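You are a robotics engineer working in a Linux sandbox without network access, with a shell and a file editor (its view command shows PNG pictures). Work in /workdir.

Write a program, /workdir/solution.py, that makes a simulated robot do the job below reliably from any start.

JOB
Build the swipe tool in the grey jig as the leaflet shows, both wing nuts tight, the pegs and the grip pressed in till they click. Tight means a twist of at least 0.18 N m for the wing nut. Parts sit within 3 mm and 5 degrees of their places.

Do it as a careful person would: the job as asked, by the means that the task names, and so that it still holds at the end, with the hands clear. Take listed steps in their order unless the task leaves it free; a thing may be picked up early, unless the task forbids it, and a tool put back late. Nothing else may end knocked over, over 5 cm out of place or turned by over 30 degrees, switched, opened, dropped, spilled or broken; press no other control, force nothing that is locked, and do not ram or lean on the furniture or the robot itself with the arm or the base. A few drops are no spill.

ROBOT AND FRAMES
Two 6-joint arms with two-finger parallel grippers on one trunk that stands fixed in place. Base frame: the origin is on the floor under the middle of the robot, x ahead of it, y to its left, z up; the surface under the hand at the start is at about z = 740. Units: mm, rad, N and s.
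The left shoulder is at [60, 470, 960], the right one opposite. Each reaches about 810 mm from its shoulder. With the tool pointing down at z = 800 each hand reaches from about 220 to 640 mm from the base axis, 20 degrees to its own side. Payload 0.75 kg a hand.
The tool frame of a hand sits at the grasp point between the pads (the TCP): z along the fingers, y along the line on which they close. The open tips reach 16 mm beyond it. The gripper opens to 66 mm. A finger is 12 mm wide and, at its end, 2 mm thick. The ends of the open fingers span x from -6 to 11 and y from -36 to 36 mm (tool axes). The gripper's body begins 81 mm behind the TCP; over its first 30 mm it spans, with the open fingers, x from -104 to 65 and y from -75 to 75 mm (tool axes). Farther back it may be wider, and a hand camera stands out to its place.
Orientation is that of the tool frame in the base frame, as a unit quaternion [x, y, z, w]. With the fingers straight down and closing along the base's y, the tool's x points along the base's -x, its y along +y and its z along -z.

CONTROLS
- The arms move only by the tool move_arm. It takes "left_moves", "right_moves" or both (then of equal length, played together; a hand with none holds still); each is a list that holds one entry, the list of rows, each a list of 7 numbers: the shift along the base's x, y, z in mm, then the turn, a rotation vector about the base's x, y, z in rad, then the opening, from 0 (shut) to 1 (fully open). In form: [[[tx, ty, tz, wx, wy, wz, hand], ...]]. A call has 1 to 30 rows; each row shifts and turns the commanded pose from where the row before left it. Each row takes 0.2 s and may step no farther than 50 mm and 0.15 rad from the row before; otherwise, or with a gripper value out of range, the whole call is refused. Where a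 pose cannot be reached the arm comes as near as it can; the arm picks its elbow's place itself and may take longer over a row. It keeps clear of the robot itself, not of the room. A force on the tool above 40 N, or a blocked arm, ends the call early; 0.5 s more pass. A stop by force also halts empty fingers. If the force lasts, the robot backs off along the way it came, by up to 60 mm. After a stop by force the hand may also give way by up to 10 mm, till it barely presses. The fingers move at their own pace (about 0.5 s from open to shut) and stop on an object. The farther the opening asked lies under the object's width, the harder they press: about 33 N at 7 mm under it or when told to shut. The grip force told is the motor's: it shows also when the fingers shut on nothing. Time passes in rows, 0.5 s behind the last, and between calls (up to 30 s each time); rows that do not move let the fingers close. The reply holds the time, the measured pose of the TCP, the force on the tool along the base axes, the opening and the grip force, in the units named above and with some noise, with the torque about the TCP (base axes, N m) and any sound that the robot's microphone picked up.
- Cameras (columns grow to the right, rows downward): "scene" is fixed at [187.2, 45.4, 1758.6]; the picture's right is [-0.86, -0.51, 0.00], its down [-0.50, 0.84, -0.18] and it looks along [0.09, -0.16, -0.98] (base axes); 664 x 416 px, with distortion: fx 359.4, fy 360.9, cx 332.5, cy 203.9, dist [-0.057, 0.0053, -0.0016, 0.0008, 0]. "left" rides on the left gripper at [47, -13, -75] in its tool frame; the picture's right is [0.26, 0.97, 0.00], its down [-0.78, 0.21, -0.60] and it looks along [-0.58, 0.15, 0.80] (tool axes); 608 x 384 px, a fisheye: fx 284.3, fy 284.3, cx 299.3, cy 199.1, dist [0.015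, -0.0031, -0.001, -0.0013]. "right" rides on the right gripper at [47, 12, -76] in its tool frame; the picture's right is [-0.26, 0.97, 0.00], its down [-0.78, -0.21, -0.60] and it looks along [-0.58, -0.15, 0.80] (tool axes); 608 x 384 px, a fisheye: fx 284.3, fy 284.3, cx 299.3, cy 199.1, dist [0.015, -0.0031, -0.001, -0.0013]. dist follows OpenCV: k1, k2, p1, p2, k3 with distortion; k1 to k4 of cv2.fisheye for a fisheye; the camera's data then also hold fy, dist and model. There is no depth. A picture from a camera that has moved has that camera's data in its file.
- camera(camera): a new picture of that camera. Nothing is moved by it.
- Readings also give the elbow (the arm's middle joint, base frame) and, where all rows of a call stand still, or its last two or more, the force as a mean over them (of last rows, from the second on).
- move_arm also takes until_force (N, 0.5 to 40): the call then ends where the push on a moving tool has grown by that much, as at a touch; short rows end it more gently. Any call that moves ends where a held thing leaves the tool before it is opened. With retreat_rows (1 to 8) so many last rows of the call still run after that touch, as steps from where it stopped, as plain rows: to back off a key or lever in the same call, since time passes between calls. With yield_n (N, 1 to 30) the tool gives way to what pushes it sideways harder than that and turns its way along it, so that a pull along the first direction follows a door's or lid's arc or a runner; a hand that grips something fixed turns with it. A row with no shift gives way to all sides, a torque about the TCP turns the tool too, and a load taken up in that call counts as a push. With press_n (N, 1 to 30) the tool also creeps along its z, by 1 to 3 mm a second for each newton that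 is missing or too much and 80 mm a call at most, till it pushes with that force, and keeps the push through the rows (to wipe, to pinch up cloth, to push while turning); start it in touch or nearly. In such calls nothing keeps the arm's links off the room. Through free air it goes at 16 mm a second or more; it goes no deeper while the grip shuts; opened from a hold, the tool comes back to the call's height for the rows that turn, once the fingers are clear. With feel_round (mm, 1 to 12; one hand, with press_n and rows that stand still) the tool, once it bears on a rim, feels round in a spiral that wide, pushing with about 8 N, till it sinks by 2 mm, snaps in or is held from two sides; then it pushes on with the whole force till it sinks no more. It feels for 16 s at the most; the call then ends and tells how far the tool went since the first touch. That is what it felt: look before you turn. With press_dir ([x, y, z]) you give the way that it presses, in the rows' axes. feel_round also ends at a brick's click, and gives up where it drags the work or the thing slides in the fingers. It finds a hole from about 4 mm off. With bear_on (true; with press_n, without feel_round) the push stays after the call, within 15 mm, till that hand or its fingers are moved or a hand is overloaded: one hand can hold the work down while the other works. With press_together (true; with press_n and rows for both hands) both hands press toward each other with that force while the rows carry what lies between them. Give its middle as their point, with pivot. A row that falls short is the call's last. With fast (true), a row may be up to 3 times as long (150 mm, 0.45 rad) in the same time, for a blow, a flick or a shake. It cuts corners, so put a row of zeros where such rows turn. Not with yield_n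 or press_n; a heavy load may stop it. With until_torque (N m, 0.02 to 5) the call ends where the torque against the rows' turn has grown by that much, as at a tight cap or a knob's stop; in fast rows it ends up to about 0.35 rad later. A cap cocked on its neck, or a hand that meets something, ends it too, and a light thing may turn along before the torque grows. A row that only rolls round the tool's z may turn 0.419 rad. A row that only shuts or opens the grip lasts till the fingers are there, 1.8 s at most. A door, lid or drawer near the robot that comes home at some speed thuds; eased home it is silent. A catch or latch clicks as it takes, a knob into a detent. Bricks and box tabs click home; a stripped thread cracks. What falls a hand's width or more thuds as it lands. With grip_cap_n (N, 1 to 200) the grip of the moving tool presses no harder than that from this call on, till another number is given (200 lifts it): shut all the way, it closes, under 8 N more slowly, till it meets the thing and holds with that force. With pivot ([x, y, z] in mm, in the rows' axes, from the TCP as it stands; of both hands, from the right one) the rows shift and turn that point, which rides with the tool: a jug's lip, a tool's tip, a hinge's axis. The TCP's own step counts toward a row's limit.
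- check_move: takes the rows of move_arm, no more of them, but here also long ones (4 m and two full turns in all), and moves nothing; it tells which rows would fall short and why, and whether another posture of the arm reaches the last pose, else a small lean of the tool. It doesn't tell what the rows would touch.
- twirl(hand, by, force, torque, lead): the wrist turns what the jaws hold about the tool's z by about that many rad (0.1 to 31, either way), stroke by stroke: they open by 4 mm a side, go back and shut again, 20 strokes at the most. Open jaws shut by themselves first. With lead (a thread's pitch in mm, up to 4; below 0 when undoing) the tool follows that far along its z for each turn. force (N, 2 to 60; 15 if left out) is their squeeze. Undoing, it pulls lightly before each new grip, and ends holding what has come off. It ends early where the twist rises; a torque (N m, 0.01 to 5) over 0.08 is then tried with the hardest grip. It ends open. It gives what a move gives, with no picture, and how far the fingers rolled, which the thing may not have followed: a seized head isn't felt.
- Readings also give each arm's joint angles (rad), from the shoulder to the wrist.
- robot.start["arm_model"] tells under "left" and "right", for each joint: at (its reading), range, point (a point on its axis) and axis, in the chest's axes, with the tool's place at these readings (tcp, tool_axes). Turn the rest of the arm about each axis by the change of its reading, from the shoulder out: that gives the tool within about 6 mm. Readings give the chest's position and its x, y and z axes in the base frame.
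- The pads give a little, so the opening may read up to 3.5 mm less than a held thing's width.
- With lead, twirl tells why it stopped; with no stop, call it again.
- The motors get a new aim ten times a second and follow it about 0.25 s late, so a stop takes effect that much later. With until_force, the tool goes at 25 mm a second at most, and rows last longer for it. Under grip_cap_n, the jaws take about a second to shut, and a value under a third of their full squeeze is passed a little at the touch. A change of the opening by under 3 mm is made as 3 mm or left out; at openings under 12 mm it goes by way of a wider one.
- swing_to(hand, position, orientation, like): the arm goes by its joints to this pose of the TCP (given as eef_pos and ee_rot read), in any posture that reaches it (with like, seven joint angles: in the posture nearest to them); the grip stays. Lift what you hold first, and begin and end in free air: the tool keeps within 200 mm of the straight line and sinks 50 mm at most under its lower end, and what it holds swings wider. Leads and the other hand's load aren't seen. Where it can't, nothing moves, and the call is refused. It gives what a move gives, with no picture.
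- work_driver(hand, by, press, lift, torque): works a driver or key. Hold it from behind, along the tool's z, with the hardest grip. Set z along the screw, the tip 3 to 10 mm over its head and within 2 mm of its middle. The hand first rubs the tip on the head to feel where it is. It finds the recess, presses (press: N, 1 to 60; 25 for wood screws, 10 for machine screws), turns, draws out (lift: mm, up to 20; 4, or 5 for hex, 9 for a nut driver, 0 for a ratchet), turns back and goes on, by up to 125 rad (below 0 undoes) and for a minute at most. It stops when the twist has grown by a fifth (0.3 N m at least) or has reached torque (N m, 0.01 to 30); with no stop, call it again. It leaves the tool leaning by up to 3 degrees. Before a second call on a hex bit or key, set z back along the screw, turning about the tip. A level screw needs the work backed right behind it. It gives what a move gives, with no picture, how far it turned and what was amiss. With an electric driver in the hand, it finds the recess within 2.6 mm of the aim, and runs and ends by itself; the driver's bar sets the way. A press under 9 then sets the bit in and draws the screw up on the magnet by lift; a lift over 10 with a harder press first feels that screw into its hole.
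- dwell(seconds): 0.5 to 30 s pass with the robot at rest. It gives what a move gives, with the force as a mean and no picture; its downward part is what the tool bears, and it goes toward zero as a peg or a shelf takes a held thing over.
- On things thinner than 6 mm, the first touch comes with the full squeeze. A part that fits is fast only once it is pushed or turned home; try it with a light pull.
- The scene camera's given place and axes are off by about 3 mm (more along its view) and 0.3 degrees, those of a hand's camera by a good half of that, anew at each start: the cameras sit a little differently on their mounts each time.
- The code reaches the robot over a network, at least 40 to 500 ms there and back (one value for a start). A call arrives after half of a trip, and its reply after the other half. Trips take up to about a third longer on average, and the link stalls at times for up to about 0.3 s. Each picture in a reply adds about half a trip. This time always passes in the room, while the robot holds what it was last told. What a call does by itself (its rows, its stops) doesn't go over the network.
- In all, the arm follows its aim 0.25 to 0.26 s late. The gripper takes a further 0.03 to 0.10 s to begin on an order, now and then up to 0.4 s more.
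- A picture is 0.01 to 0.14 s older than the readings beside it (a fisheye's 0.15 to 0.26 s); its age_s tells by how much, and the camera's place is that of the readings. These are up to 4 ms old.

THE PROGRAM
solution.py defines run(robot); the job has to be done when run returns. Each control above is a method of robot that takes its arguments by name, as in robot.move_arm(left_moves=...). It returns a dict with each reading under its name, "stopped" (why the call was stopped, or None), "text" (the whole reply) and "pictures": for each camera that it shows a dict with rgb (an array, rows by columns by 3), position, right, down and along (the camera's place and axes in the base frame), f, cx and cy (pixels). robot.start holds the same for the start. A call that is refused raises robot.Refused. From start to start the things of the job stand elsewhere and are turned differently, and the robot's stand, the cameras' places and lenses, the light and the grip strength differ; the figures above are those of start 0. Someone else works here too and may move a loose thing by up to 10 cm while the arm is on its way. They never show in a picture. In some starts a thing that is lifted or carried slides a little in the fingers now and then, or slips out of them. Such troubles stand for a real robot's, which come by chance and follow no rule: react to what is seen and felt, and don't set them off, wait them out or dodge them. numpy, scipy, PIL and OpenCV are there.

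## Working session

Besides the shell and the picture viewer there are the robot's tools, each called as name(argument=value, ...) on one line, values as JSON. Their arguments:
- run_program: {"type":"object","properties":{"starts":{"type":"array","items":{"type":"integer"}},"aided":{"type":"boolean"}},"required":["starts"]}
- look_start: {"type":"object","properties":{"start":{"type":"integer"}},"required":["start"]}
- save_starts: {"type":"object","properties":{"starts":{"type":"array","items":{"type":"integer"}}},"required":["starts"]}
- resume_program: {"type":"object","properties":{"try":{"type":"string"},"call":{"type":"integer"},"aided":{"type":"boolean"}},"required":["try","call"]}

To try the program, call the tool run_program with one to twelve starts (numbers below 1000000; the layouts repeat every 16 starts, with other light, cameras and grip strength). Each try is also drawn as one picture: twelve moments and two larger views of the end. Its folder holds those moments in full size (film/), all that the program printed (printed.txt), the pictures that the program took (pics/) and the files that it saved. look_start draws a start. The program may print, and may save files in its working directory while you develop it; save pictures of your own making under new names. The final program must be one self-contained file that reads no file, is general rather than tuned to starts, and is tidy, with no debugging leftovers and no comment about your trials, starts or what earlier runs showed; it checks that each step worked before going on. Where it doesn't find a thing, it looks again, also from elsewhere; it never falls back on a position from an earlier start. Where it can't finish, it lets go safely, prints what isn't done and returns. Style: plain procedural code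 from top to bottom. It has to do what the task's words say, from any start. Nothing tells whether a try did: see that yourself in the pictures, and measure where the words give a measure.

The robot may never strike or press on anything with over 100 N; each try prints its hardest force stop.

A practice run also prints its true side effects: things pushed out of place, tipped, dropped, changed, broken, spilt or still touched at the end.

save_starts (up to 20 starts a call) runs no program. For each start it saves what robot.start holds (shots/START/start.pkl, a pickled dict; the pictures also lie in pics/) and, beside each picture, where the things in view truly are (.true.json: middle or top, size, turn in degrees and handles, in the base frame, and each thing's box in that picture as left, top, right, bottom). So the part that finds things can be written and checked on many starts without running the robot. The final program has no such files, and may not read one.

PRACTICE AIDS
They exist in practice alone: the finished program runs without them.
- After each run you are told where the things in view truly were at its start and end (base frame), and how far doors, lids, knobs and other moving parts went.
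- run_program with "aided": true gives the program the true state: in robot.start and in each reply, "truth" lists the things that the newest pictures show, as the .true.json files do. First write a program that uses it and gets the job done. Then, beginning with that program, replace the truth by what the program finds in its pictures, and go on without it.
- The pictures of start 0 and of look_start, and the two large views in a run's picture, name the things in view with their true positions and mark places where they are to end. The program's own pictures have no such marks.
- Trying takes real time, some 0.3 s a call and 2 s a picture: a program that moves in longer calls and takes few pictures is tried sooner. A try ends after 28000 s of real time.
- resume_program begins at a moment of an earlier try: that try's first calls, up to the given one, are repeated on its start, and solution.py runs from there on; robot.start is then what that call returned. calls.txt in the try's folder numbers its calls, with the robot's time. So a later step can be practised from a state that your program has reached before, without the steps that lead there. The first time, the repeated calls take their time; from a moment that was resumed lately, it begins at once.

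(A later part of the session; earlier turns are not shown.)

```bash
cd /workdir/dev && cat src/65_plan.py src/70_carry.py
```

```text
# ---------------------------------------------------------------- planning a part's way to its seat

def hold_costs(arm, part, places, grasps, room, graze=0.0):
    """Cost of holding the part at each place by each grasp, with the fingers opened by so much room."""
    tools = places[:, None] @ grasps.poses
    openings = np.tile(np.minimum(grasps.widths + room, FULL_OPEN), len(places))
    comfort = ease(arm, tools.reshape(-1, 4, 4), openings, obstacles(part)).reshape(tools.shape[:2])
    cost = 3 / (1 + comfort.clip(0)) - 2 * comfort.clip(None, 0) + 3 * abs(tools[..., 2, 1])
    cost += 4 * (1 + tools[..., 2, 2]) ** 2
    return np.where(comfort > -graze, cost, np.inf)


def staging_places(part, rests):
    """Free places to lay the part down between two grasps: on the jig, or on the table round it."""
    spots = [(x, y, PLATE_TOP) for x in (-70, -100) for y in (-62, 62)] + [(x, y, JIG_FOOT) for x in (-120, -40) for y in (-170, 170)]
    if np.ptp(part.kind.points[:, 1]) > 100:
        spots.append((-90, 0, 0))
    places = jig_pose() @ np.array([shift(*spot) @ spin(Z, yaw) @ rest
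                                    for spot in spots for yaw in range(0, 360, 15) for rest in rests])
    points = part.kind.shape.edges[::4, :3] @ places[:, :3, :3].swapaxes(1, 2) + places[:, None, :3, 3]
    return places[distance(points + 6 * Z, obstacles(part)).min(1) > 5]


def as_it_is(part):
    """The part's present attitude as a resting pose."""
    points = apply(where(part), part.kind.points)
    return shift(*-points.mean(0)[:2], -points[:, 2].min()) @ where(part)


def loose_grasps(part):
    """The likeliest grasps from any side that leave it to the part to settle between the pads."""
    points, middle, rows = apply(part.pose, part.kind.points), apply(part.pose, part.kind.middle), []
    deepest = min(5.5, middle[2] - points[:, 2].min() - 0.5)
    for heading in range(0, 360, 10):
        along, across = turn(Z, heading).T[:2]
        width, length = 2 * abs((points - middle) @ across).max(), np.ptp(points @ along)
        rows += [(inv(part.pose) @ reaching(middle + side * length * along, heading, lean, deepest - short), width,
                  width / 10 + abs(lean) / 30 + 5 * abs(side) + short / 2)
                 for lean in range(-40, 51, 10) for side in (0, -0.22, 0.22) for short in (0, 3.5) if width < 58]
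    if not rows:
        raise Failed(f"the {part.kind.name} is too wide as it lies")
    grasps = make_grasps(rows)
    costs = [hold_costs(arm, part, part.pose[None], grasps, 6, 4)[0] + grasps.costs for arm in world.arms]
    return make_grasps(rows[k] for k in np.min(costs, 0).argsort()[:40])


def slants(places):
    """Cost of each place's slant, against the most upright one."""
    slant = np.linalg.norm(places[:, 2, :2], axis=1, keepdims=True)
    return 40 * (slant - slant.min())


def best_place(arm, places):
    """The place that suits the way in which the arm's part now sits in the fingers."""
    grasp = make_grasps([(inv(arm.held.in_hand), arm.width, 0)])
    costs = hold_costs(arm, arm.held, places, grasp, 6, 2) + slants(places)
    if costs.min() == np.inf:
        raise Failed(f"the {arm.held.kind.name} sits badly in the fingers")
    return places[costs.argmin()]


def cheapest(costs):
    """Least entry of a table of costs, and its indices."""
    return costs.min(), *np.unravel_index(costs.argmin(), costs.shape)


def plan(part, goals):
    """Next move: straight to a goal if one grasp serves for it, else to a place from where one does."""
    def costs(*question):
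        return np.array([hold_costs(arm, part, *question) for arm in world.arms])

    def onward(stage):
        return (stage + grasps.costs + finish.min(1, keepdims=True)).min((0, 2))[:, None]

    grasps, places, final, loose = part.kind.grasps, goals, True, False
    start, finish = costs(part.pose[None], grasps, 10) + grasps.costs, costs(goals, grasps, 6)
    finish += slants(goals)
    cost, a, place, g = cheapest(start + finish)
    if cost > 5 and start.min() < np.inf:
        stages = staging_places(part, part.kind.rests)
        stage = costs(stages, grasps, 10)
        staged = cheapest(start + stage + onward(stage) + 3)
        if staged[0] < cost:
            (cost, a, place, g), places, final = staged, stages, False
    if cost == np.inf:
        places = staging_places(part, [as_it_is(part)])
        later = onward(costs(places, grasps, 10)).clip(0, 6)
        grasps, final, loose = loose_grasps(part), False, True
        start = costs(part.pose[None], grasps, 6, 4) + grasps.costs
        cost, a, place, g = cheapest(start + costs(places, grasps, 12) + later)
    if cost == np.inf:
        raise Failed(f"no hand can take the {part.kind.name} where it lies")
    return Record(arm=world.arms[a], grasp=grasps.poses[g], width=grasps.widths[g], place=places[place], cost=cost,
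                  final=final, loose=loose)
# ---------------------------------------------------------------- picking up and putting down

HOVER = 16.0


def doubt(T, across, up, tilt, yaw):
    """Own-frame covariance of a pose from its spreads in the base frame (mm, degrees)."""
    back = np.kron(np.eye(2), T[:3, :3].T)
    return back @ np.diag(np.r_[across, across, up, np.radians([tilt, tilt, yaw])] ** 2) @ back.T


def way_out(T):
    """Upwards within the plane of the pads."""
    return unit(Z - T[2, 1] * T[:3, 1])


def back_out(arm, height=35):
    T = tool(arm)
    drive(arm, line(arm, T, shift(*way_out(T) * height) @ T, 12), learn=False)


def see_in_hand(arm):
    """Fits the held part in the hand's own picture: as it was grasped, unless it has clearly slid."""
    part, view = arm.held, look(arm)
    guess, back = view.tool @ part.grasped, np.kron(np.eye(2), part.grasped[:3, :3].T)
    spread = np.diag([0.7, 0.5, 0.7, 0.015, 0.04, 0.015])
    found = judge([view], part.shape, fit([view], part.shape, guess, back @ spread ** 2 @ back.T))
    slid = search([view], part.shape, guess[None], abs(back) @ (3, 0.4, 3, 0.015, 0.12, 0.015), 3000)
    report_hand(part, view, found, slid)  # DBG
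    if slid.merit > 1.25 * found.merit + 0.3:
        found, part.grasped = slid, inv(view.tool) @ slid.pose
    part.in_hand = inv(view.tool) @ found.pose


def grasp(part, move):
    """Closes the fingers on the part, after a last look at it from just above."""
    arm, up = move.arm, way_out(part.pose @ move.grasp)
    set_fingers(arm, move.width + (7 if move.loose else 11))
    travel(arm, shift(*up * (HOVER + 14)) @ part.pose @ move.grasp)
    land(arm, shift(*up * HOVER) @ part.pose @ move.grasp, tolerance=2, tries=2)
    view = look(arm)
    found = judge([view], part.shape, fit([view], part.shape, part.pose, doubt(part.pose, 0.8, 0.5, 1, 1.5)))
    report_hover(part, view, found)  # DBG
    if found.match < 0.04:
        raise Failed(f"the {part.kind.name} is not where it was")
    part.pose = found.pose
    T = part.pose @ move.grasp
    land(arm, shift(*up * HOVER) @ T, tolerance=0.8, tries=4)
    sink(arm, (tool(arm) - T)[:3, 3] @ up, 8, up)
    print('   at grasp', gap(tool(arm), T) * [1, 1, 1, 57, 57, 57])  # DBG
    width = set_fingers(arm, 0, part.kind.force, rows=7)
    print('   width', width, 'of', round(move.width, 1))  # DBG
    if width < 1 or not move.loose and not -4.5 < width - move.width < 2:
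        raise Failed(f"the fingers have not got the {part.kind.name} properly")
    part.grasped, part.holder, arm.held = inv(tool(arm)) @ part.pose, arm, part
    part.grasped[1, 3] = inv(move.grasp)[1, 3]
    part.in_hand = part.grasped


def take(part, goals):
    """Picks the part up for its next move towards the goals."""
    move = plan(part, goals)
    if move.arm is not part.seen_by and locate(part, move.arm):
        move = plan(part, goals)
    report_plan(part, move)  # DBG
    grasp(part, move)
    back_out(move.arm)
    if not move.loose:
        see_in_hand(move.arm)
    return move


def let_go(arm):
    part = arm.held
    if part:
        part.pose, part.holder, arm.held = plain(part.kind, where(part)), None, None
    set_fingers(arm, arm.width + 11)
    back_out(arm)


def put_down(arm, place):
    part = arm.held
    T = place @ inv(part.in_hand)
    travel(arm, raised(T, 30))
    land(arm, raised(T, 10), tolerance=1.5, tries=3)
    sink(arm, (where(part) - place)[2, 3])
    print('   put', gap(where(part), place) * [1, 1, 1, 57, 57, 57])  # DBG
    let_go(arm)


def recover():
    """After a mishap: lays down what is still held, and gets the hands open and up."""
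    for arm in world.arms:
        part = arm.held
        if part and arm.width > 1 and not any(seat.kind is part.kind and engaged(part, seat) for seat in SEATS):
            try:
                back_out(arm)
                put_down(arm, best_place(arm, staging_places(part, [as_it_is(part)])))
            except Failed:
                let_go(arm)
        elif not arm.parked:
            let_go(arm)
```

```bash
cd /workdir/dev && cat src/75_insert.py src/80_nut.py src/90_main.py
```

```text
# ---------------------------------------------------------------- getting a part into its seat

NUDGES = ((0, 0), (0.9, 0), (-0.9, 0), (0, 0.8), (0, -0.8), (1.8, 0), (-1.8, 0))


def push(arm, seat):
    """Presses the held part straight down, ever harder, unless it stands on a rim; then takes the load off."""
    part, base, fix, heard = arm.held, arm.command, np.zeros(3), ""
    start, pads = where(part)[:3, 3], apply(tool(arm), PAD)
    give = jacobian(arm, pads)[2] / JOINT_STIFFNESS
    for force in range(4, 41, 4):
        heard += send(arm, [nominal_pose(arm, nominal_angles(arm, shift(*fix) @ base) - force * give)] * 2)
        moved, load = where(part)[:3, 3] - start, np.linalg.norm(world.reply[arm.name + "_wrist_force"])
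        fix = np.r_[fix[:2] - 0.5 * moved[:2], moved[2]]
        report_push(arm, seat, force, heard)  # DBG
        if force >= 16 and height(part, seat) > seat.entry - 1 or force >= 28 and "snap" in heard or load > 33:
            break
    central = np.linalg.norm((pads - start)[:2]) < 8
    part.pressed = central and height(part, seat) < 1.5
    send(arm, [shift(*fix) @ base] * 2)


def line_up(arm, seat, nudge):
    """Brings the held part to just above its seat; the nudge counts along and across the camera's view."""
    def over(room):
        return paddle_pose() @ raised(goal, seat.entry + room - seat.release) @ inv(part.in_hand)

    part, goal = arm.held, inv(paddle_pose()) @ best_place(arm, paddle_pose() @ seat.goals)
    travel(arm, over(20))
    see_in_hand(arm)
    tip = apply(part.in_hand, (0, 0, -seat.entry * seat.snaps))
    land(arm, over(6), tip, 1, tries=3)
    see_in_hand(arm)
    sight = bearing((where(part) - tool(arm) @ lens_in_hand(arm))[:3, 3])
    error = land(arm, shift(*turn(Z, sight) @ (*nudge, 0)) @ over(2), tip, 0.4)
    report_over(arm, seat, nudge, error)  # DBG


def insert(arm, seat):
    """Lowers the held part onto its studs or presses it into its holes, and lets go."""
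    part = arm.held
    for nudge in NUDGES:
        line_up(arm, seat, nudge)
        sink(arm, 4)
        if seat.snaps:
            push(arm, seat)
        else:
            sink(arm, 4)
        see_in_hand(arm)
        report_over(arm, seat, 'down', 0)  # DBG
        if height(part, seat) < seat.entry - 3:
            if not seat.snaps:
                sink(arm, max(height(part, seat) - seat.release, 0) + 1)
            report_over(arm, seat, 'release', 0)  # DBG
            return let_go(arm)
        back_out(arm, 20)
    raise Failed(f"the {seat.name} does not go in")
# ---------------------------------------------------------------- tightening a wing nut

HEADINGS = np.arange(0, -360, -5)
WING_LEAD, SNUG, TIGHT = 62.0, 0.2, 0.42


def boss_grasp(heading, lean, roll):
    """The fingers close on the nut's boss, so that their sides drive the wings."""
    return spin(Z, heading) @ shift(0, 0, 7) @ spin(X, roll) @ grasp_at((0, 0, 5), 0, lean, 7.5)


def orbits(part, seat):
    """For each arm and slant of the hand: how far it can circle the nut from each heading, and where wide fingers fit."""
    found, things = [], obstacles(part)
    for lean in range(-40, 41, 10):
        for roll in range(-24, 25, 8):
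            grasps = spins(5)[-np.arange(72)] @ boss_grasp(0, lean, roll)
            tools = paddle_pose() @ seat.place @ grasps
            for arm in world.arms:
                narrow, wide = [ease(arm, tools, opening + 0.3 * abs(roll), things) > 1 for opening in (27, 43)]
                angles = angles_for(arm, tools)
                onward = narrow & np.roll(narrow, -1) & (abs(angles - np.roll(angles, -1, 0)).max(1) < 0.3)
                spans = 5 * np.array([np.r_[np.roll(onward, -k), False].argmin() for k in range(72)])
                found.append(Record(arm=arm, grasps=grasps, spans=spans, wide=wide, roll=abs(roll), lean=abs(lean)))
    return found


def plan_stroke(part, options, snug):
    """The stroke that turns the nut farthest; once it is snug, the one with the surest hold."""
    best = Record(worth=-np.inf)
    leads = (HEADINGS - bearing((inv(paddle_pose()) @ part.pose)[:, 0])) % 180
    for option in options:
        progress = option.spans + WING_LEAD - leads
        worth = np.minimum(progress, 40 if snug else 360) - (4 if snug else 1) * np.clip(45 + 15 * snug - leads, 0, None)
        worth -= 2 * option.roll + 0.5 * option.lean + 30 * (option.arm is not part.seen_by) + 0.2 * snug * leads
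        worth[(leads < 14) | (leads > 108) | (leads < 65) & ~option.wide | (option.spans < 15) | (progress < 15)] = -np.inf
        k = worth.argmax()
        if worth[k] > best.worth:
            best = Record(worth=worth[k], arm=option.arm, grasp=option.grasps[k], span=option.spans[k], lead=leads[k],
                          opening=(43 if leads[k] < 65 else 27) + 0.3 * option.roll, roll=option.roll)
    if best.worth == -np.inf:
        raise Failed("no hand can turn the wing nut any farther")
    return best


def twist(arm):
    """Torque against a clockwise turn: the mean of two readings that the joints' friction spoils differently."""
    torque, axis = np.array(world.reply[arm.name + "_torque"]), tool(arm)[:3, 2]
    return (torque[2] - 0.1 + torque @ axis / axis[2]) / 2


def on_stud(seat, height, yaw=0):
    return paddle_pose() @ shift(*seat.place[:2, 3], height) @ spin(Z, yaw)


def turn_nut(part, seat, stroke, snug):
    """One stroke, cut short when the nut is tight; returns the torque and how far the nut should have turned."""
    arm, axis = stroke.arm, on_stud(seat, height(part, seat))
    T = axis @ stroke.grasp
    up = way_out(T)
    set_fingers(arm, stroke.opening)
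    travel(arm, shift(*up * 28) @ T)
    land(arm, shift(*up * 15) @ T, tolerance=1.0, tries=4)
    sink(arm, (tool(arm) - T)[:3, 3] @ up, 8, up)
    width = set_fingers(arm, 0, rows=5)
    if width < 7:
        raise Failed("the fingers have missed the wing nut")
    turned, torque, log = 0, 0, []
    while turned < stroke.span and torque < TIGHT:
        step = min(8 if snug or torque > SNUG else 20, stroke.span - turned)
        turns = np.linspace(turned, turned + step, 2 + step // 7)[1:]
        drive(arm, angles_for(arm, np.array([axis @ shift(0, 0, -2 - a / 360) @ spin(Z, -a) @ stroke.grasp for a in turns])), learn=False)
        turned, torque = turned + step, twist(arm)
        log.append((turned, round(torque, 2), arm.width, (tool(arm) - axis @ spin(Z, -turned) @ stroke.grasp)[:3, 3].round(1)))  # DBG
    report_stroke(stroke, width, log)  # DBG
    set_fingers(arm, max(arm.width + 11, 27 + 0.3 * stroke.roll))
    back_out(arm, 24)
    part.seen_by = arm
    return torque, turned + WING_LEAD - stroke.lead


def see_nut(part, seat, turned):
    """Finds how the nut stands after a turn by about so much; returns how far it has truly turned."""
    view, before = look(part.seen_by), bearing((inv(paddle_pose()) @ part.pose)[:, 0])
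    guesses = on_stud(seat, height(part, seat) - turned / 360) @ spins(15)[:12]
    found = search([view], NUT, guesses, np.array([0.3, 0.3, 0.4, 0.005, 0.005, 0.12]), 1500)
    seen = inv(paddle_pose()) @ found.pose
    report_nut(part, view, found, turned, before)  # DBG
    if found.match < 0.07:
        raise Failed("the wing nut is not to be seen on its stud")
    part.pose = on_stud(seat, seen[2, 3], bearing(seen[:, 0]))
    return turned + wrap(before - bearing(seen[:, 0]) - turned, 180)


def tighten(part, seat):
    """Turns the nut stroke by stroke, until it is down on the bar and has twice held against the torque."""
    options, torque = orbits(part, seat), 0
    for _ in range(60):
        was_tight, snug = torque >= TIGHT, torque > SNUG
        torque, turned = turn_nut(part, seat, plan_stroke(part, options, snug), snug)
        turned = see_nut(part, seat, turned)
        if was_tight and torque >= TIGHT and abs(turned) < 25:
            if height(part, seat) > seat.place[2, 3] + 2.5:
                raise Failed("the wing nut sticks above the bar")
            return
    raise Failed("the wing nut does not get tight")
# ---------------------------------------------------------------- the job

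def clear_the_way():
    """Moves one small part from where the sheet would shut it in; tells whether none is left there."""
    for part in world.parts:
        if not part.kind.long and distance(apply(part.pose, part.kind.points), [(SHEET, paddle_pose())]).min() < 35:
            part = confirm(part)
            move = take(part, staging_places(part, part.kind.rests))
            put_down(move.arm, move.place)
            return False
    return True


def fill(seat):
    """Looks how far a seat's part has got and takes it one step farther; tells whether it is home."""
    loose = [part for part in world.parts if part.kind is seat.kind and not part.seat]
    target = apply(paddle_pose(), seat.place[:3, 3])
    part = confirm(min(loose, key=lambda part: np.linalg.norm(middle(part) - target))) if loose else hunt(seat.kind)
    report_state(part, seat)  # DBG
    if not engaged(part, seat):
        move = take(part, paddle_pose() @ seat.goals)
        if move.final:
            insert(move.arm, seat)
        else:
            put_down(move.arm, move.place)
    elif seat.snaps and not (part.pressed and height(part, seat) < 1.5):
        move = plan(part, part.pose[None])
        grasp(part, move)
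        push(move.arm, seat)
        let_go(move.arm)
    elif seat.kind is NUT_KIND:
        tighten(part, seat)
        part.seat = seat
    else:
        part.seat, part.pose = seat, paddle_pose() @ seat.place
    return part.seat is seat


def persist(step, *arguments):
    """Repeats a step until it tells that it is done, tidying up after each mishap."""
    mishaps = 0
    for _ in range(16):
        try:
            if step(*arguments):
                return
        except Failed as trouble:
            mishaps += 1
            if mishaps > 5:
                raise
            print(f"Trying again: {trouble}.")
            recover()
    raise Failed("a part keeps coming to lie wrongly")


def run(robot):
    world.robot, world.jig_found, world.parts, world.furniture, world.views = robot, False, [], [], []
    start_calibration()
    world.arms = [make_arm(name, index, robot.start) for index, name in enumerate(("left", "right"))]
    try:
        for arm in world.arms:
            calibrate_arm(arm)
        pin_jig()
        take_stock()
        persist(clear_the_way)
        for seat in SEATS:
            persist(fill, seat)
        print("The swipe tool is built.")
    except (Failed, robot.Refused) as trouble:
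        undone = [seat.name for seat in SEATS if not any(part.seat is seat for part in world.parts)]
        print(f"Given up: {trouble}. Not done: {', '.join(undone)}.")
    try:
        recover()
        for arm in world.arms:
            park(arm)
    except (Failed, robot.Refused) as trouble:
        print(f"The hands may not be clear: {trouble}.")
```

```bash
cd /workdir/dev && cat src/30_cam.py src/35_shapes.py src/36_parts.py src/37_hand.py src/40_calib.py
```

```text
# ---------------------------------------------------------------- cameras and edge fitting

def camera_pose(picture):
    U, _, V = np.linalg.svd(np.c_[picture["right"], picture["down"], picture["along"]])
    return pose(U @ V, picture["position"])


def fisheye(view, x, y, z):
    """Column and row of points given in the camera's frame."""
    fx, fy, cx, cy, k1, k2, k3, k4 = view.lens
    r = np.sqrt(x * x + y * y) + 1e-9
    t = np.arctan2(r, z)
    s = np.minimum(t * t, 2.2)
    scale = t * (1 + s * (k1 + s * (k2 + s * (k3 + s * k4)))) / r
    return cx + fx * scale * x, cy + fy * scale * y


def project(view, points):
    return np.stack(fisheye(view, points[..., 0], points[..., 1], points[..., 2]), -1)


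def pixels(view, points):
    return project(view, apply(inv(view.pose), points))


def in_frame(view, uv, border=4):
    (rows, columns, _), (f, _, cx, cy), u, v = view.rgb.shape, view.lens[:4], uv[..., 0], uv[..., 1]
    inside = (u > border) & (v > border) & (u < columns - 1 - border) & (v < rows - 1 - border)
    return inside & ((u - cx) ** 2 + (v - cy) ** 2 < (1.02 * f) ** 2)


def sample(image, uv):
    uv = uv.astype(np.float32)
    return cv2.remap(image, uv[..., 0], uv[..., 1], cv2.INTER_CUBIC, borderMode=cv2.BORDER_REPLICATE)


def edge(a, b, out, faces=(Z, Z), sharp=True, step=3.0, radius=0.0, key=(0, 0, 0)):
    """Samples of a straight edge: place, tangent, outward side, both face normals, sharpness, rounding,
    and the colour in which the inner side outshines the outer (zero if unknown)."""
    a, b = np.array(a, float), np.array(b, float)
    count = max(1, round(np.linalg.norm(b - a) / step))
    points = a + np.outer((np.arange(count) + 0.5) / count, b - a)
    return np.c_[points, np.tile(np.r_[unit(b - a), out, faces[0], faces[1], sharp, radius, key], (count, 1))]


def circle(centre, radius, count=24):
    a = (np.arange(count) + 0.5) * 2 * np.pi / count
    return np.add(centre, radius * np.c_[np.cos(a), np.sin(a), 0 * a])


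def hole(centre, radius, key=(0, 0, 0), face=Z):
    rim = circle(centre, radius * 1.02, 16)
    return np.vstack([edge(a, b, unit(centre - (a + b) / 2), (face, face), key=key)
                      for a, b in zip(rim, np.roll(rim, 1, 0))])


def box(x, y, z):
    return np.array([(a, b, c) for a in x for b in y for c in z], float)


def post(x, y, radius, low, high):
    return np.vstack([circle((x, y, low), radius), circle((x, y, high), radius)])


def hull_edges(points, step=1.5, crease=180, radius=0.0, key=(0, 0, 0)):
    """Edge samples of a convex solid; those bent by more than crease degrees show from the front too."""
    hull, found = ConvexHull(points), []
    for i, corners in enumerate(hull.simplices):
        for k, j in enumerate(hull.neighbors[i]):
            faces = hull.equations[i, :3], hull.equations[j, :3]
            bend = angle(*faces)
            if i < j and bend > 1:
                a, b = points[np.delete(corners, k)]
                found.append(edge(a, b, unit(faces[0] + faces[1]), faces, bend > crease, step, radius, key))
    return np.vstack(found)


def make_shape(solids, edges=None):
    """A rigid shape made of convex solids."""
    planes = [np.unique(ConvexHull(points).equations.round(5), axis=0) for points in solids]
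    boxes = [((points.max(0) + points.min(0)) / 2, np.ptp(points, axis=0) / 2) for points in solids]
    return Record(solids=solids, planes=planes, boxes=boxes, edges=edges)


def hidden(points, eye, shape, T, margin):
    """Which points the shape at pose T, grown by the margin, hides from the eye."""
    back = inv(T)
    points, eye = apply(back, points), apply(back, eye)
    result = np.zeros(len(points), bool)
    for planes in shape.planes:
        height = planes[:, :3] @ points.T + planes[:, 3:] - margin
        rate = planes[:, :3] @ (eye - points).T
        crossing = -height / np.where(rate == 0, 1e-9, rate)
        result |= (crossing * (rate < 0)).max(0, initial=0) < np.where(rate < 0, 1, crossing).min(0, initial=1)
    return result


def outlining(E, eyes):
    """Which edge samples show as edges from an eye, or several, given in the shape's frame."""
    first, second = [eyes @ faces.T > (E[:, :3] * faces).sum(1) for faces in (E[:, 9:12], E[:, 12:15])]
    return (first != second) | (first & (E[:, 15] > 0))


def visible_edges(view, shape, T):
    eye = view.pose[:3, 3]
    E = shape.edges[outlining(shape.edges, apply(inv(T), eye))]
    points = apply(T, E[:, :3])
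    shown = in_frame(view, pixels(view, points)) & ~hidden(points, eye, shape, T, -0.05)
    for other, place, margin in view.covers:
        if other is not shape:
            shown[shown] = ~hidden(points[shown], eye, other, place, margin)
    return E[shown]


def edge_geometry(view, T, E):
    """Pixel, outward image normal and derivative by the shape's own twist for each edge sample."""
    relative = inv(view.pose) @ T
    points = apply(relative, E[:, :3])
    uv = project(view, points)
    D = np.stack([(project(view, points + 0.01 * axis) - uv) / 0.01 for axis in relative[:3, :3].T], -1)
    tangent = unit(np.einsum("nij,nj->ni", D, E[:, 3:6]))
    normal = np.c_[-tangent[:, 1], tangent[:, 0]]
    slope = np.einsum("ni,nij->nj", normal, D)
    side = np.where((slope * E[:, 6:9]).sum(1) < 0, -1, 1)[:, None]
    uv = uv + normal * side * E[:, 16:17] * np.linalg.norm(slope, axis=1, keepdims=True)
    return uv, normal * side, np.c_[slope, np.cross(E[:, :3], slope)] * side


def find_edges(view, key, uv, normal, spread):
    """Offset and strength of the likeliest image edge along each normal."""
    steps = np.arange(-np.ceil(3 * spread) - 2, np.ceil(3 * spread) + 2.1, 0.5)
    along = normal[:, None, ::-1] * (-0.8, 0.8)
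    probe = uv[:, None] + steps[:, None] * normal[:, None]
    colours = sum(sample(view.rgb, probe + k * along) for k in (-1, 0, 1)) / 3
    light = colours ** 2 / (2 * colours.mean((1, 2), keepdims=True) + 20)
    fall, steps = light[:, :-2] - light[:, 2:], steps[1:-1]
    fall = np.where(key.any(1)[:, None], np.einsum("nsc,nc->ns", fall, key), np.sqrt((fall ** 2).mean(2)))
    peaks = np.zeros_like(fall)
    peaks[:, 1:-1] = fall[:, 1:-1] * ((fall[:, 1:-1] >= fall[:, :-2]) & (fall[:, 1:-1] > fall[:, 2:]))
    merit = np.sqrt(peaks.clip(0)) * np.exp(-0.5 * (steps / (1.7 * spread)) ** 2)
    best, each = merit.argmax(1).clip(1, len(steps) - 2), np.arange(len(uv))
    a, b, c = fall[each, best - 1], fall[each, best], fall[each, best + 1]
    offset = steps[best] + 0.5 * np.clip(0.5 * (a - c) / np.minimum(a - 2 * b + c, -1e-6), -1, 1)
    return offset, np.where(merit.max(1) > 0, b, 0)


def fit(views, shape, guess, covariance, faint=10.0):
    """Fits the shape's edges to the views, held to the guess by its covariance (own-frame twist)."""
    T, stiffness, spread = guess, np.linalg.inv(covariance), None
    result = Record(pose=guess, information=np.zeros((6, 6)), count=0, share=0.0)
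    for _ in range(10):
        seen = [(view, visible_edges(view, shape, T)) for view in views]
        seen = [(view, *edge_geometry(view, T, E), E[:, 17:]) for view, E in seen if len(E) > 3]
        if not seen:
            break
        J = np.vstack([item[3] for item in seen])
        if spread is None:
            spread = np.clip(np.sqrt(((J @ covariance) * J).sum(1).mean()), 1.0, 9.0)
        offset, strength = np.hstack([find_edges(view, key, uv, n, spread) for view, uv, n, _, key in seen])
        drift, step = gap(inv(guess) @ T, np.eye(4)), np.zeros(6)
        for _ in range(5):
            miss = offset - J @ step
            weight = np.clip(strength / faint, 0, 1) ** 2 / (1 + (miss / (0.8 * spread)) ** 2) ** 2
            weighted = J.T * weight / (1.2 * spread) ** 2
            step = np.linalg.solve(weighted @ J + stiffness, weighted @ offset - stiffness @ drift)
        T = T @ small(step)
        good = (abs(offset - J @ step) < 0.9) & (strength > 0.4 * faint)
        result = Record(pose=T, information=weighted @ J, count=good.sum(), share=good.mean())
        if spread <= 0.6:
            break
        spread = max(0.6, 0.68 * spread)
    return result
# ---------------------------------------------------------------- shapes

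STUD, PEG_HOLE, GRIP_HOLES = 36.0, 82.0, (-58.0, -122.0)
STUD_TOP, PLATE_TOP, JIG_FOOT = 24.5, -9.0, -21.0


def paddle_shape():
    edges = [edge((15, -91, 0), (15, 91, 0), X), edge((-150, -8, 0), (-150, 8, 0), -X)]
    for s in (-1, 1):
        edges += [edge((-15, 16 * s, 0), (-15, 91 * s, 0), -X), edge((-11, 95 * s, 0), (11, 95 * s, 0), s * Y),
                  edge((-143, 14 * s, 0), (-17, 14 * s, 0), s * Y), hole((0, PEG_HOLE * s, -0.85), 3.35)]
    edges += [hole((x, 0, -0.85), 3.35) for x in GRIP_HOLES]
    solids = [box((-15, 15), (-95, 95), (-8, -1)), box((-150, -15), (-14, 14), (-8, -1))]
    edges = np.vstack(edges)
    edges[:, 17] = 1
    return make_shape(solids + [post(0, STUD * s, 3.5, 0, STUD_TOP) for s in (-1, 1)], edges)


def jig_shape():
    solids = [box((-168.25, 33.25), (-110.3, 110.3), (JIG_FOOT, -10.9))]
    edges = hull_edges(solids[0], 5, radius=1.75, key=(-0.4, -0.4, -0.2))
    for s in (-1, 1):
        solids += [box((-27, -15), (60 * s, 90 * s), (-8, 0)), box((-14, 14), (95 * s, 105 * s), (-8, 0)),
                   box((-145, -125), (14 * s, 24 * s), (-8, 0))]
    return make_shape(solids, edges[edges[:, 2] > -11])


PADDLE, JIG = paddle_shape(), jig_shape()
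def rounded(x, y, z, corner):
    """Points of a slab with rounded upright corners."""
    centres = box((x[0] + corner, x[1] - corner), (y[0] + corner, y[1] - corner), z)
    return np.vstack([circle(centre, corner * 1.01, 16) for centre in centres])


def strip_shape(x, thickness, key, crease=180):
    """Origin: on the underside, midway between the holes; the length runs along y."""
    edges = [hull_edges(rounded(x, (-65, 65), (0, thickness), 3), 2.5, crease, key=key)]
    edges += [hole((0, STUD * s, thickness), 3.45) for s in (-1, 1)]
    return make_shape([box((x[0] + 0.9, x[1] - 0.9), (-64.1, 64.1), (0, thickness))], np.vstack(edges))


def nut_shape():
    """Origin: middle of the underside; the wings stand along y."""
    profile = ((5.5, 1.4), (13.6, 5.5), (16, 12.3), (15.1, 18), (10.1, 18), (5.5, 8.1))
    solids = [np.array([(x, y * s, z) for y, z in profile for x in (-1.4, 1.4)]) for s in (-1, 1)]
    solids.append(post(0, 0, 6.85, 0, 8.1))
    edges = [hull_edges(points, crease=70) for points in solids]
    edges += [hole((0, 0, 8.1), 3.2, (1, 0, 0)), hole((0, 0, 0), 3.2, (1, 0, 0), -Z)]
    return make_shape(solids, np.vstack(edges))


def peg_shape():
    """Origin: where the pin leaves the body; the pin points down."""
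    solids = [np.vstack([post(0, 0, 7, 0, 21.5), circle((0, 0, 23.3), 6.25), circle((0, 0, 24.05), 4.4)]),
              np.vstack([post(0, 0, 2.9, -6.5, 0), circle((0, 0, -7.6), 1.9)])]
    return make_shape(solids, np.vstack([hull_edges(points, crease=70) for points in solids]))


def grip_shape():
    """Origin: middle of the underside; the length runs along x."""
    body = np.vstack([rounded((inset - 48, 48 - inset), (inset - 13, 13 - inset), (z, 14 - z), 4 - inset)
                      for z, inset in ((-0.1, 3), (1.1, 1.1), (3, 0))])
    solids = [body, post(-32, 0, 2.7, -8, 0), post(32, 0, 2.7, -8, 0)]
    return make_shape(solids, np.vstack([hull_edges(points, 2, key=(-1.5, 0.75, 0.75)) for points in solids]))


SHEET = strip_shape((-12, 44), 2, (1, -1.2, 0.2))
RUBBER = strip_shape((-10, 10), 3, (-1, 0, 0))
BAR = strip_shape((-11, 11), 6, (0, 0, 0), 70)
NUT, PEG, GRIP = nut_shape(), peg_shape(), grip_shape()


def furniture_shape(solids, unseen=()):
    return make_shape([*solids, *unseen], np.vstack([hull_edges(points, 4, 60) for points in solids]))


def leaflet_shape():
    """Origin: middle of the board's foot; the room behind the board counts as filled."""
    edges = [edge((0, -210, 2), (0, 210, 2), -X, (-X, -X), step=4)]
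    edges += [edge((0, y, 0), (0, y, 200), np.sign(y) * Y, (-X, -X), step=4) for y in (-210, 210)]
    return make_shape([box((0.5, 400), (-209.5, 209.5), (0, 335))], np.vstack(edges))


LEAFLET = leaflet_shape()
BLOCK = furniture_shape([box((-90, 90), (-62, 62), (0, 14))], [post(*p, 2.5, 14, 21) for p in box((-60, 60), (-33, 33), (0,))[:, :2]])
REST = furniture_shape([box((-60, 60), (-82, 82), (0, 4))] + [box((43 * s, 53 * s), (-82, 82), (4, 20)) for s in (-1, 1)])
FINGER_SECTIONS = np.array([(-58, -28, 30, 6, 29), (-43, -28, 30, 5, 29), (-35, -22, 22, 4.5, 26),
                            (-20, -16, 18, 3.3, 20.5), (0, -7, 13, 1.8, 10), (14.6, -1.5, 8.5, 0.6, 2)])


def finger_section(z, across=2):
    """Points round one finger at the depth z; y counts outwards from the opening."""
    x0, x1, y0, y1 = [np.interp(z, FINGER_SECTIONS[:, 0], column) for column in FINGER_SECTIONS.T[1:]]
    return box(np.linspace(x0, x1, across), (y0, y1), (z,))


FINGER = make_shape([np.vstack([finger_section(z) for z in depths]) for depths in ((14.6, 0, -20, -35), (-35, -43, -58))])
FINGER_POINTS = np.vstack([finger_section(z, 3) for z in (14.6, 11, 7, 3, -2, -8, -14, -20, -28, -36, -45, -58)])
BODY_POINTS = np.vstack([box((-22, 22), np.linspace(-75, 75, 7), (-75, -110)), box((40, 63), (-26, 0, 26), (-72, -105)),
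                         box((-104, -80, -55), (-27, 27), (-100, -140)), circle((0, 0, -150), 45, 8),
                         circle((0, 0, -200), 50, 8), circle((0, 0, -245), 40, 8)])


def finger_poses(T, width):
    return [T @ np.diag([1.0, s, 1, 1]) @ shift(0, width / 2, 0) for s in (1, -1)]


def finger_covers(view):
    return [(FINGER, T, 1.2) for T in finger_poses(view.tool, view.width)]


def covers(view):
    """Everything known that can hide something in a view."""
    things = [(thing.shape, where(thing), 1) for thing in world.parts + world.furniture if thing.shape is not BACKDROP]
    return finger_covers(view) + [(PADDLE, paddle_pose(), 1), (JIG, jig_pose(), 0)] + things
# ---------------------------------------------------------------- calibration on the jig

LOCAL_RANGE = 1.0
LOCAL_SPREAD = np.array([0.3, 0.4, 0.5, 0.8, 0.8, 0.8]) * 1e-3
JIG_STATES, PADDLE_STATES = np.arange(48, 52), np.arange(52, 55)


def start_calibration():
    """State: per arm joint offsets, camera mount, local offsets and footing; the jig; the paddle."""
    arm = np.r_[0.03, 0.03, 0.04, 0.06, 0.06, 0.06, [1.5] * 3, [0.004] * 3, LOCAL_SPREAD, 4, 4, 3,
                0.007, 0.007, 0.001]
    world.state = np.zeros(55)
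    world.covariance = np.diag(np.r_[arm, arm, 100, 100, 0.1, 1.0, 0.3, 0.3, 0.003] ** 2)


def jig_pose():
    x, y, z, yaw = world.state[JIG_STATES]
    return pose(rot(yaw * Z), (x, y, z))


def paddle_pose():
    x, y, yaw = world.state[PADDLE_STATES]
    return jig_pose() @ pose(rot(yaw * Z), (x, y, 0))


def lens_in_hand(arm):
    return arm.mount @ small(world.state[arm.states[6:12]])


def aim_view(view):
    """Sets the view's true pose from the calibration; returns its twist per state."""
    arm = view.arm
    nominal, twists = chain(arm, view.reading + offsets(arm, view.reading))
    view.tool, twists = footing(arm) @ nominal, adjoint(footing(arm)) @ twists
    view.pose = view.tool @ lens_in_hand(arm)
    view.covers = covers(view)
    derivative = np.zeros((6, 55))
    derivative[:, arm.states] = np.c_[twists, adjoint(view.pose), twists, adjoint(shift(*arm.shoulder))]
    return derivative


def sighting(view, shape):
    """Expected pose of the jig or paddle, and its own-frame twist per state as the camera sees it."""
    derivative = -aim_view(view)
    T = jig_pose() if shape is JIG else paddle_pose()
    derivative[:, JIG_STATES] = adjoint(pose(position=jig_pose()[:3, 3]))[:, [0, 1, 2, 5]]
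    if shape is PADDLE:
        derivative[:, PADDLE_STATES] = adjoint(T)[:, [0, 1, 5]]
    return T, adjoint(inv(T)) @ derivative


def absorb(view, shape, found):
    """Iterated Kalman update from a fit of the jig or paddle; far-off fits are dropped."""
    seen, before, P = inv(view.pose) @ found.pose, world.state.copy(), world.covariance
    noise = np.linalg.inv(found.information + 1e-6 * np.eye(6)) + np.diag([0.1] * 3 + [5e-4] * 3) ** 2
    for _ in range(3):
        T, H = sighting(view, shape)
        miss = gap(inv(T) @ view.pose @ seen, np.eye(4)) + H @ (world.state - before)
        surprise = np.linalg.inv(H @ P @ H.T + noise)
        world.state = before + P @ H.T @ surprise @ miss
    accepted = miss @ surprise @ miss < 40
    view.log.append((int(found.count), round(float(found.share), 2), round(float(miss @ surprise @ miss), 1)))  # DBG
    if accepted:
        P = P - P @ H.T @ surprise @ H @ P
        world.covariance = (P + P.T) / 2
    else:
        world.state = before
    aim_view(view)
    return accepted


def calibrate(view):
    """Lets the paddle and jig in a view refine the calibration; tells whether they were seen."""
    arm, P = view.arm, world.covariance
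    local = arm.states[12:18]
    fade = np.exp(-(np.linalg.norm(view.reading - arm.last_look) + 0.01) / LOCAL_RANGE)
    world.state[local] *= fade
    P[local] *= fade
    P[:, local] *= fade
    P[local, local] += (1 - fade ** 2) * LOCAL_SPREAD ** 2
    P[PADDLE_STATES, PADDLE_STATES] += np.array([0.03, 0.03, 3e-4]) ** 2
    arm.last_look, used = view.reading, False
    for shape in (PADDLE, JIG):
        T, H = sighting(view, shape)
        found = fit([view], shape, T, H @ world.covariance @ H.T + np.diag([0.5] * 3 + [0.003] * 3) ** 2, 20)
        if found.count > 25 and found.share > 0.5:
            used |= absorb(view, shape, found)
    return used


def make_view(arm, picture):
    lens = np.r_[picture["f"], picture["fy"], picture["cx"], picture["cy"], picture["dist"]].tolist()
    view = Record(arm=arm, rgb=picture["rgb"].astype(np.float32), lens=lens, width=arm.width, reading=arm.reading, fields={})
    view.log = []  # DBG
    aim_view(view)
    return view


def look(arm):
    view = make_view(arm, world.robot.camera(camera=arm.name)["pictures"][arm.name])
    view.calibrated = arm.oriented and calibrate(view)
    keep(view)  # DBG
    return view


def pin_jig():
    """From here on the jig's place is taken as exact, and the arms are judged against it."""
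    P = world.covariance
    world.covariance = P - P[:, JIG_STATES] @ np.linalg.solve(P[np.ix_(JIG_STATES, JIG_STATES)], P[JIG_STATES])
```

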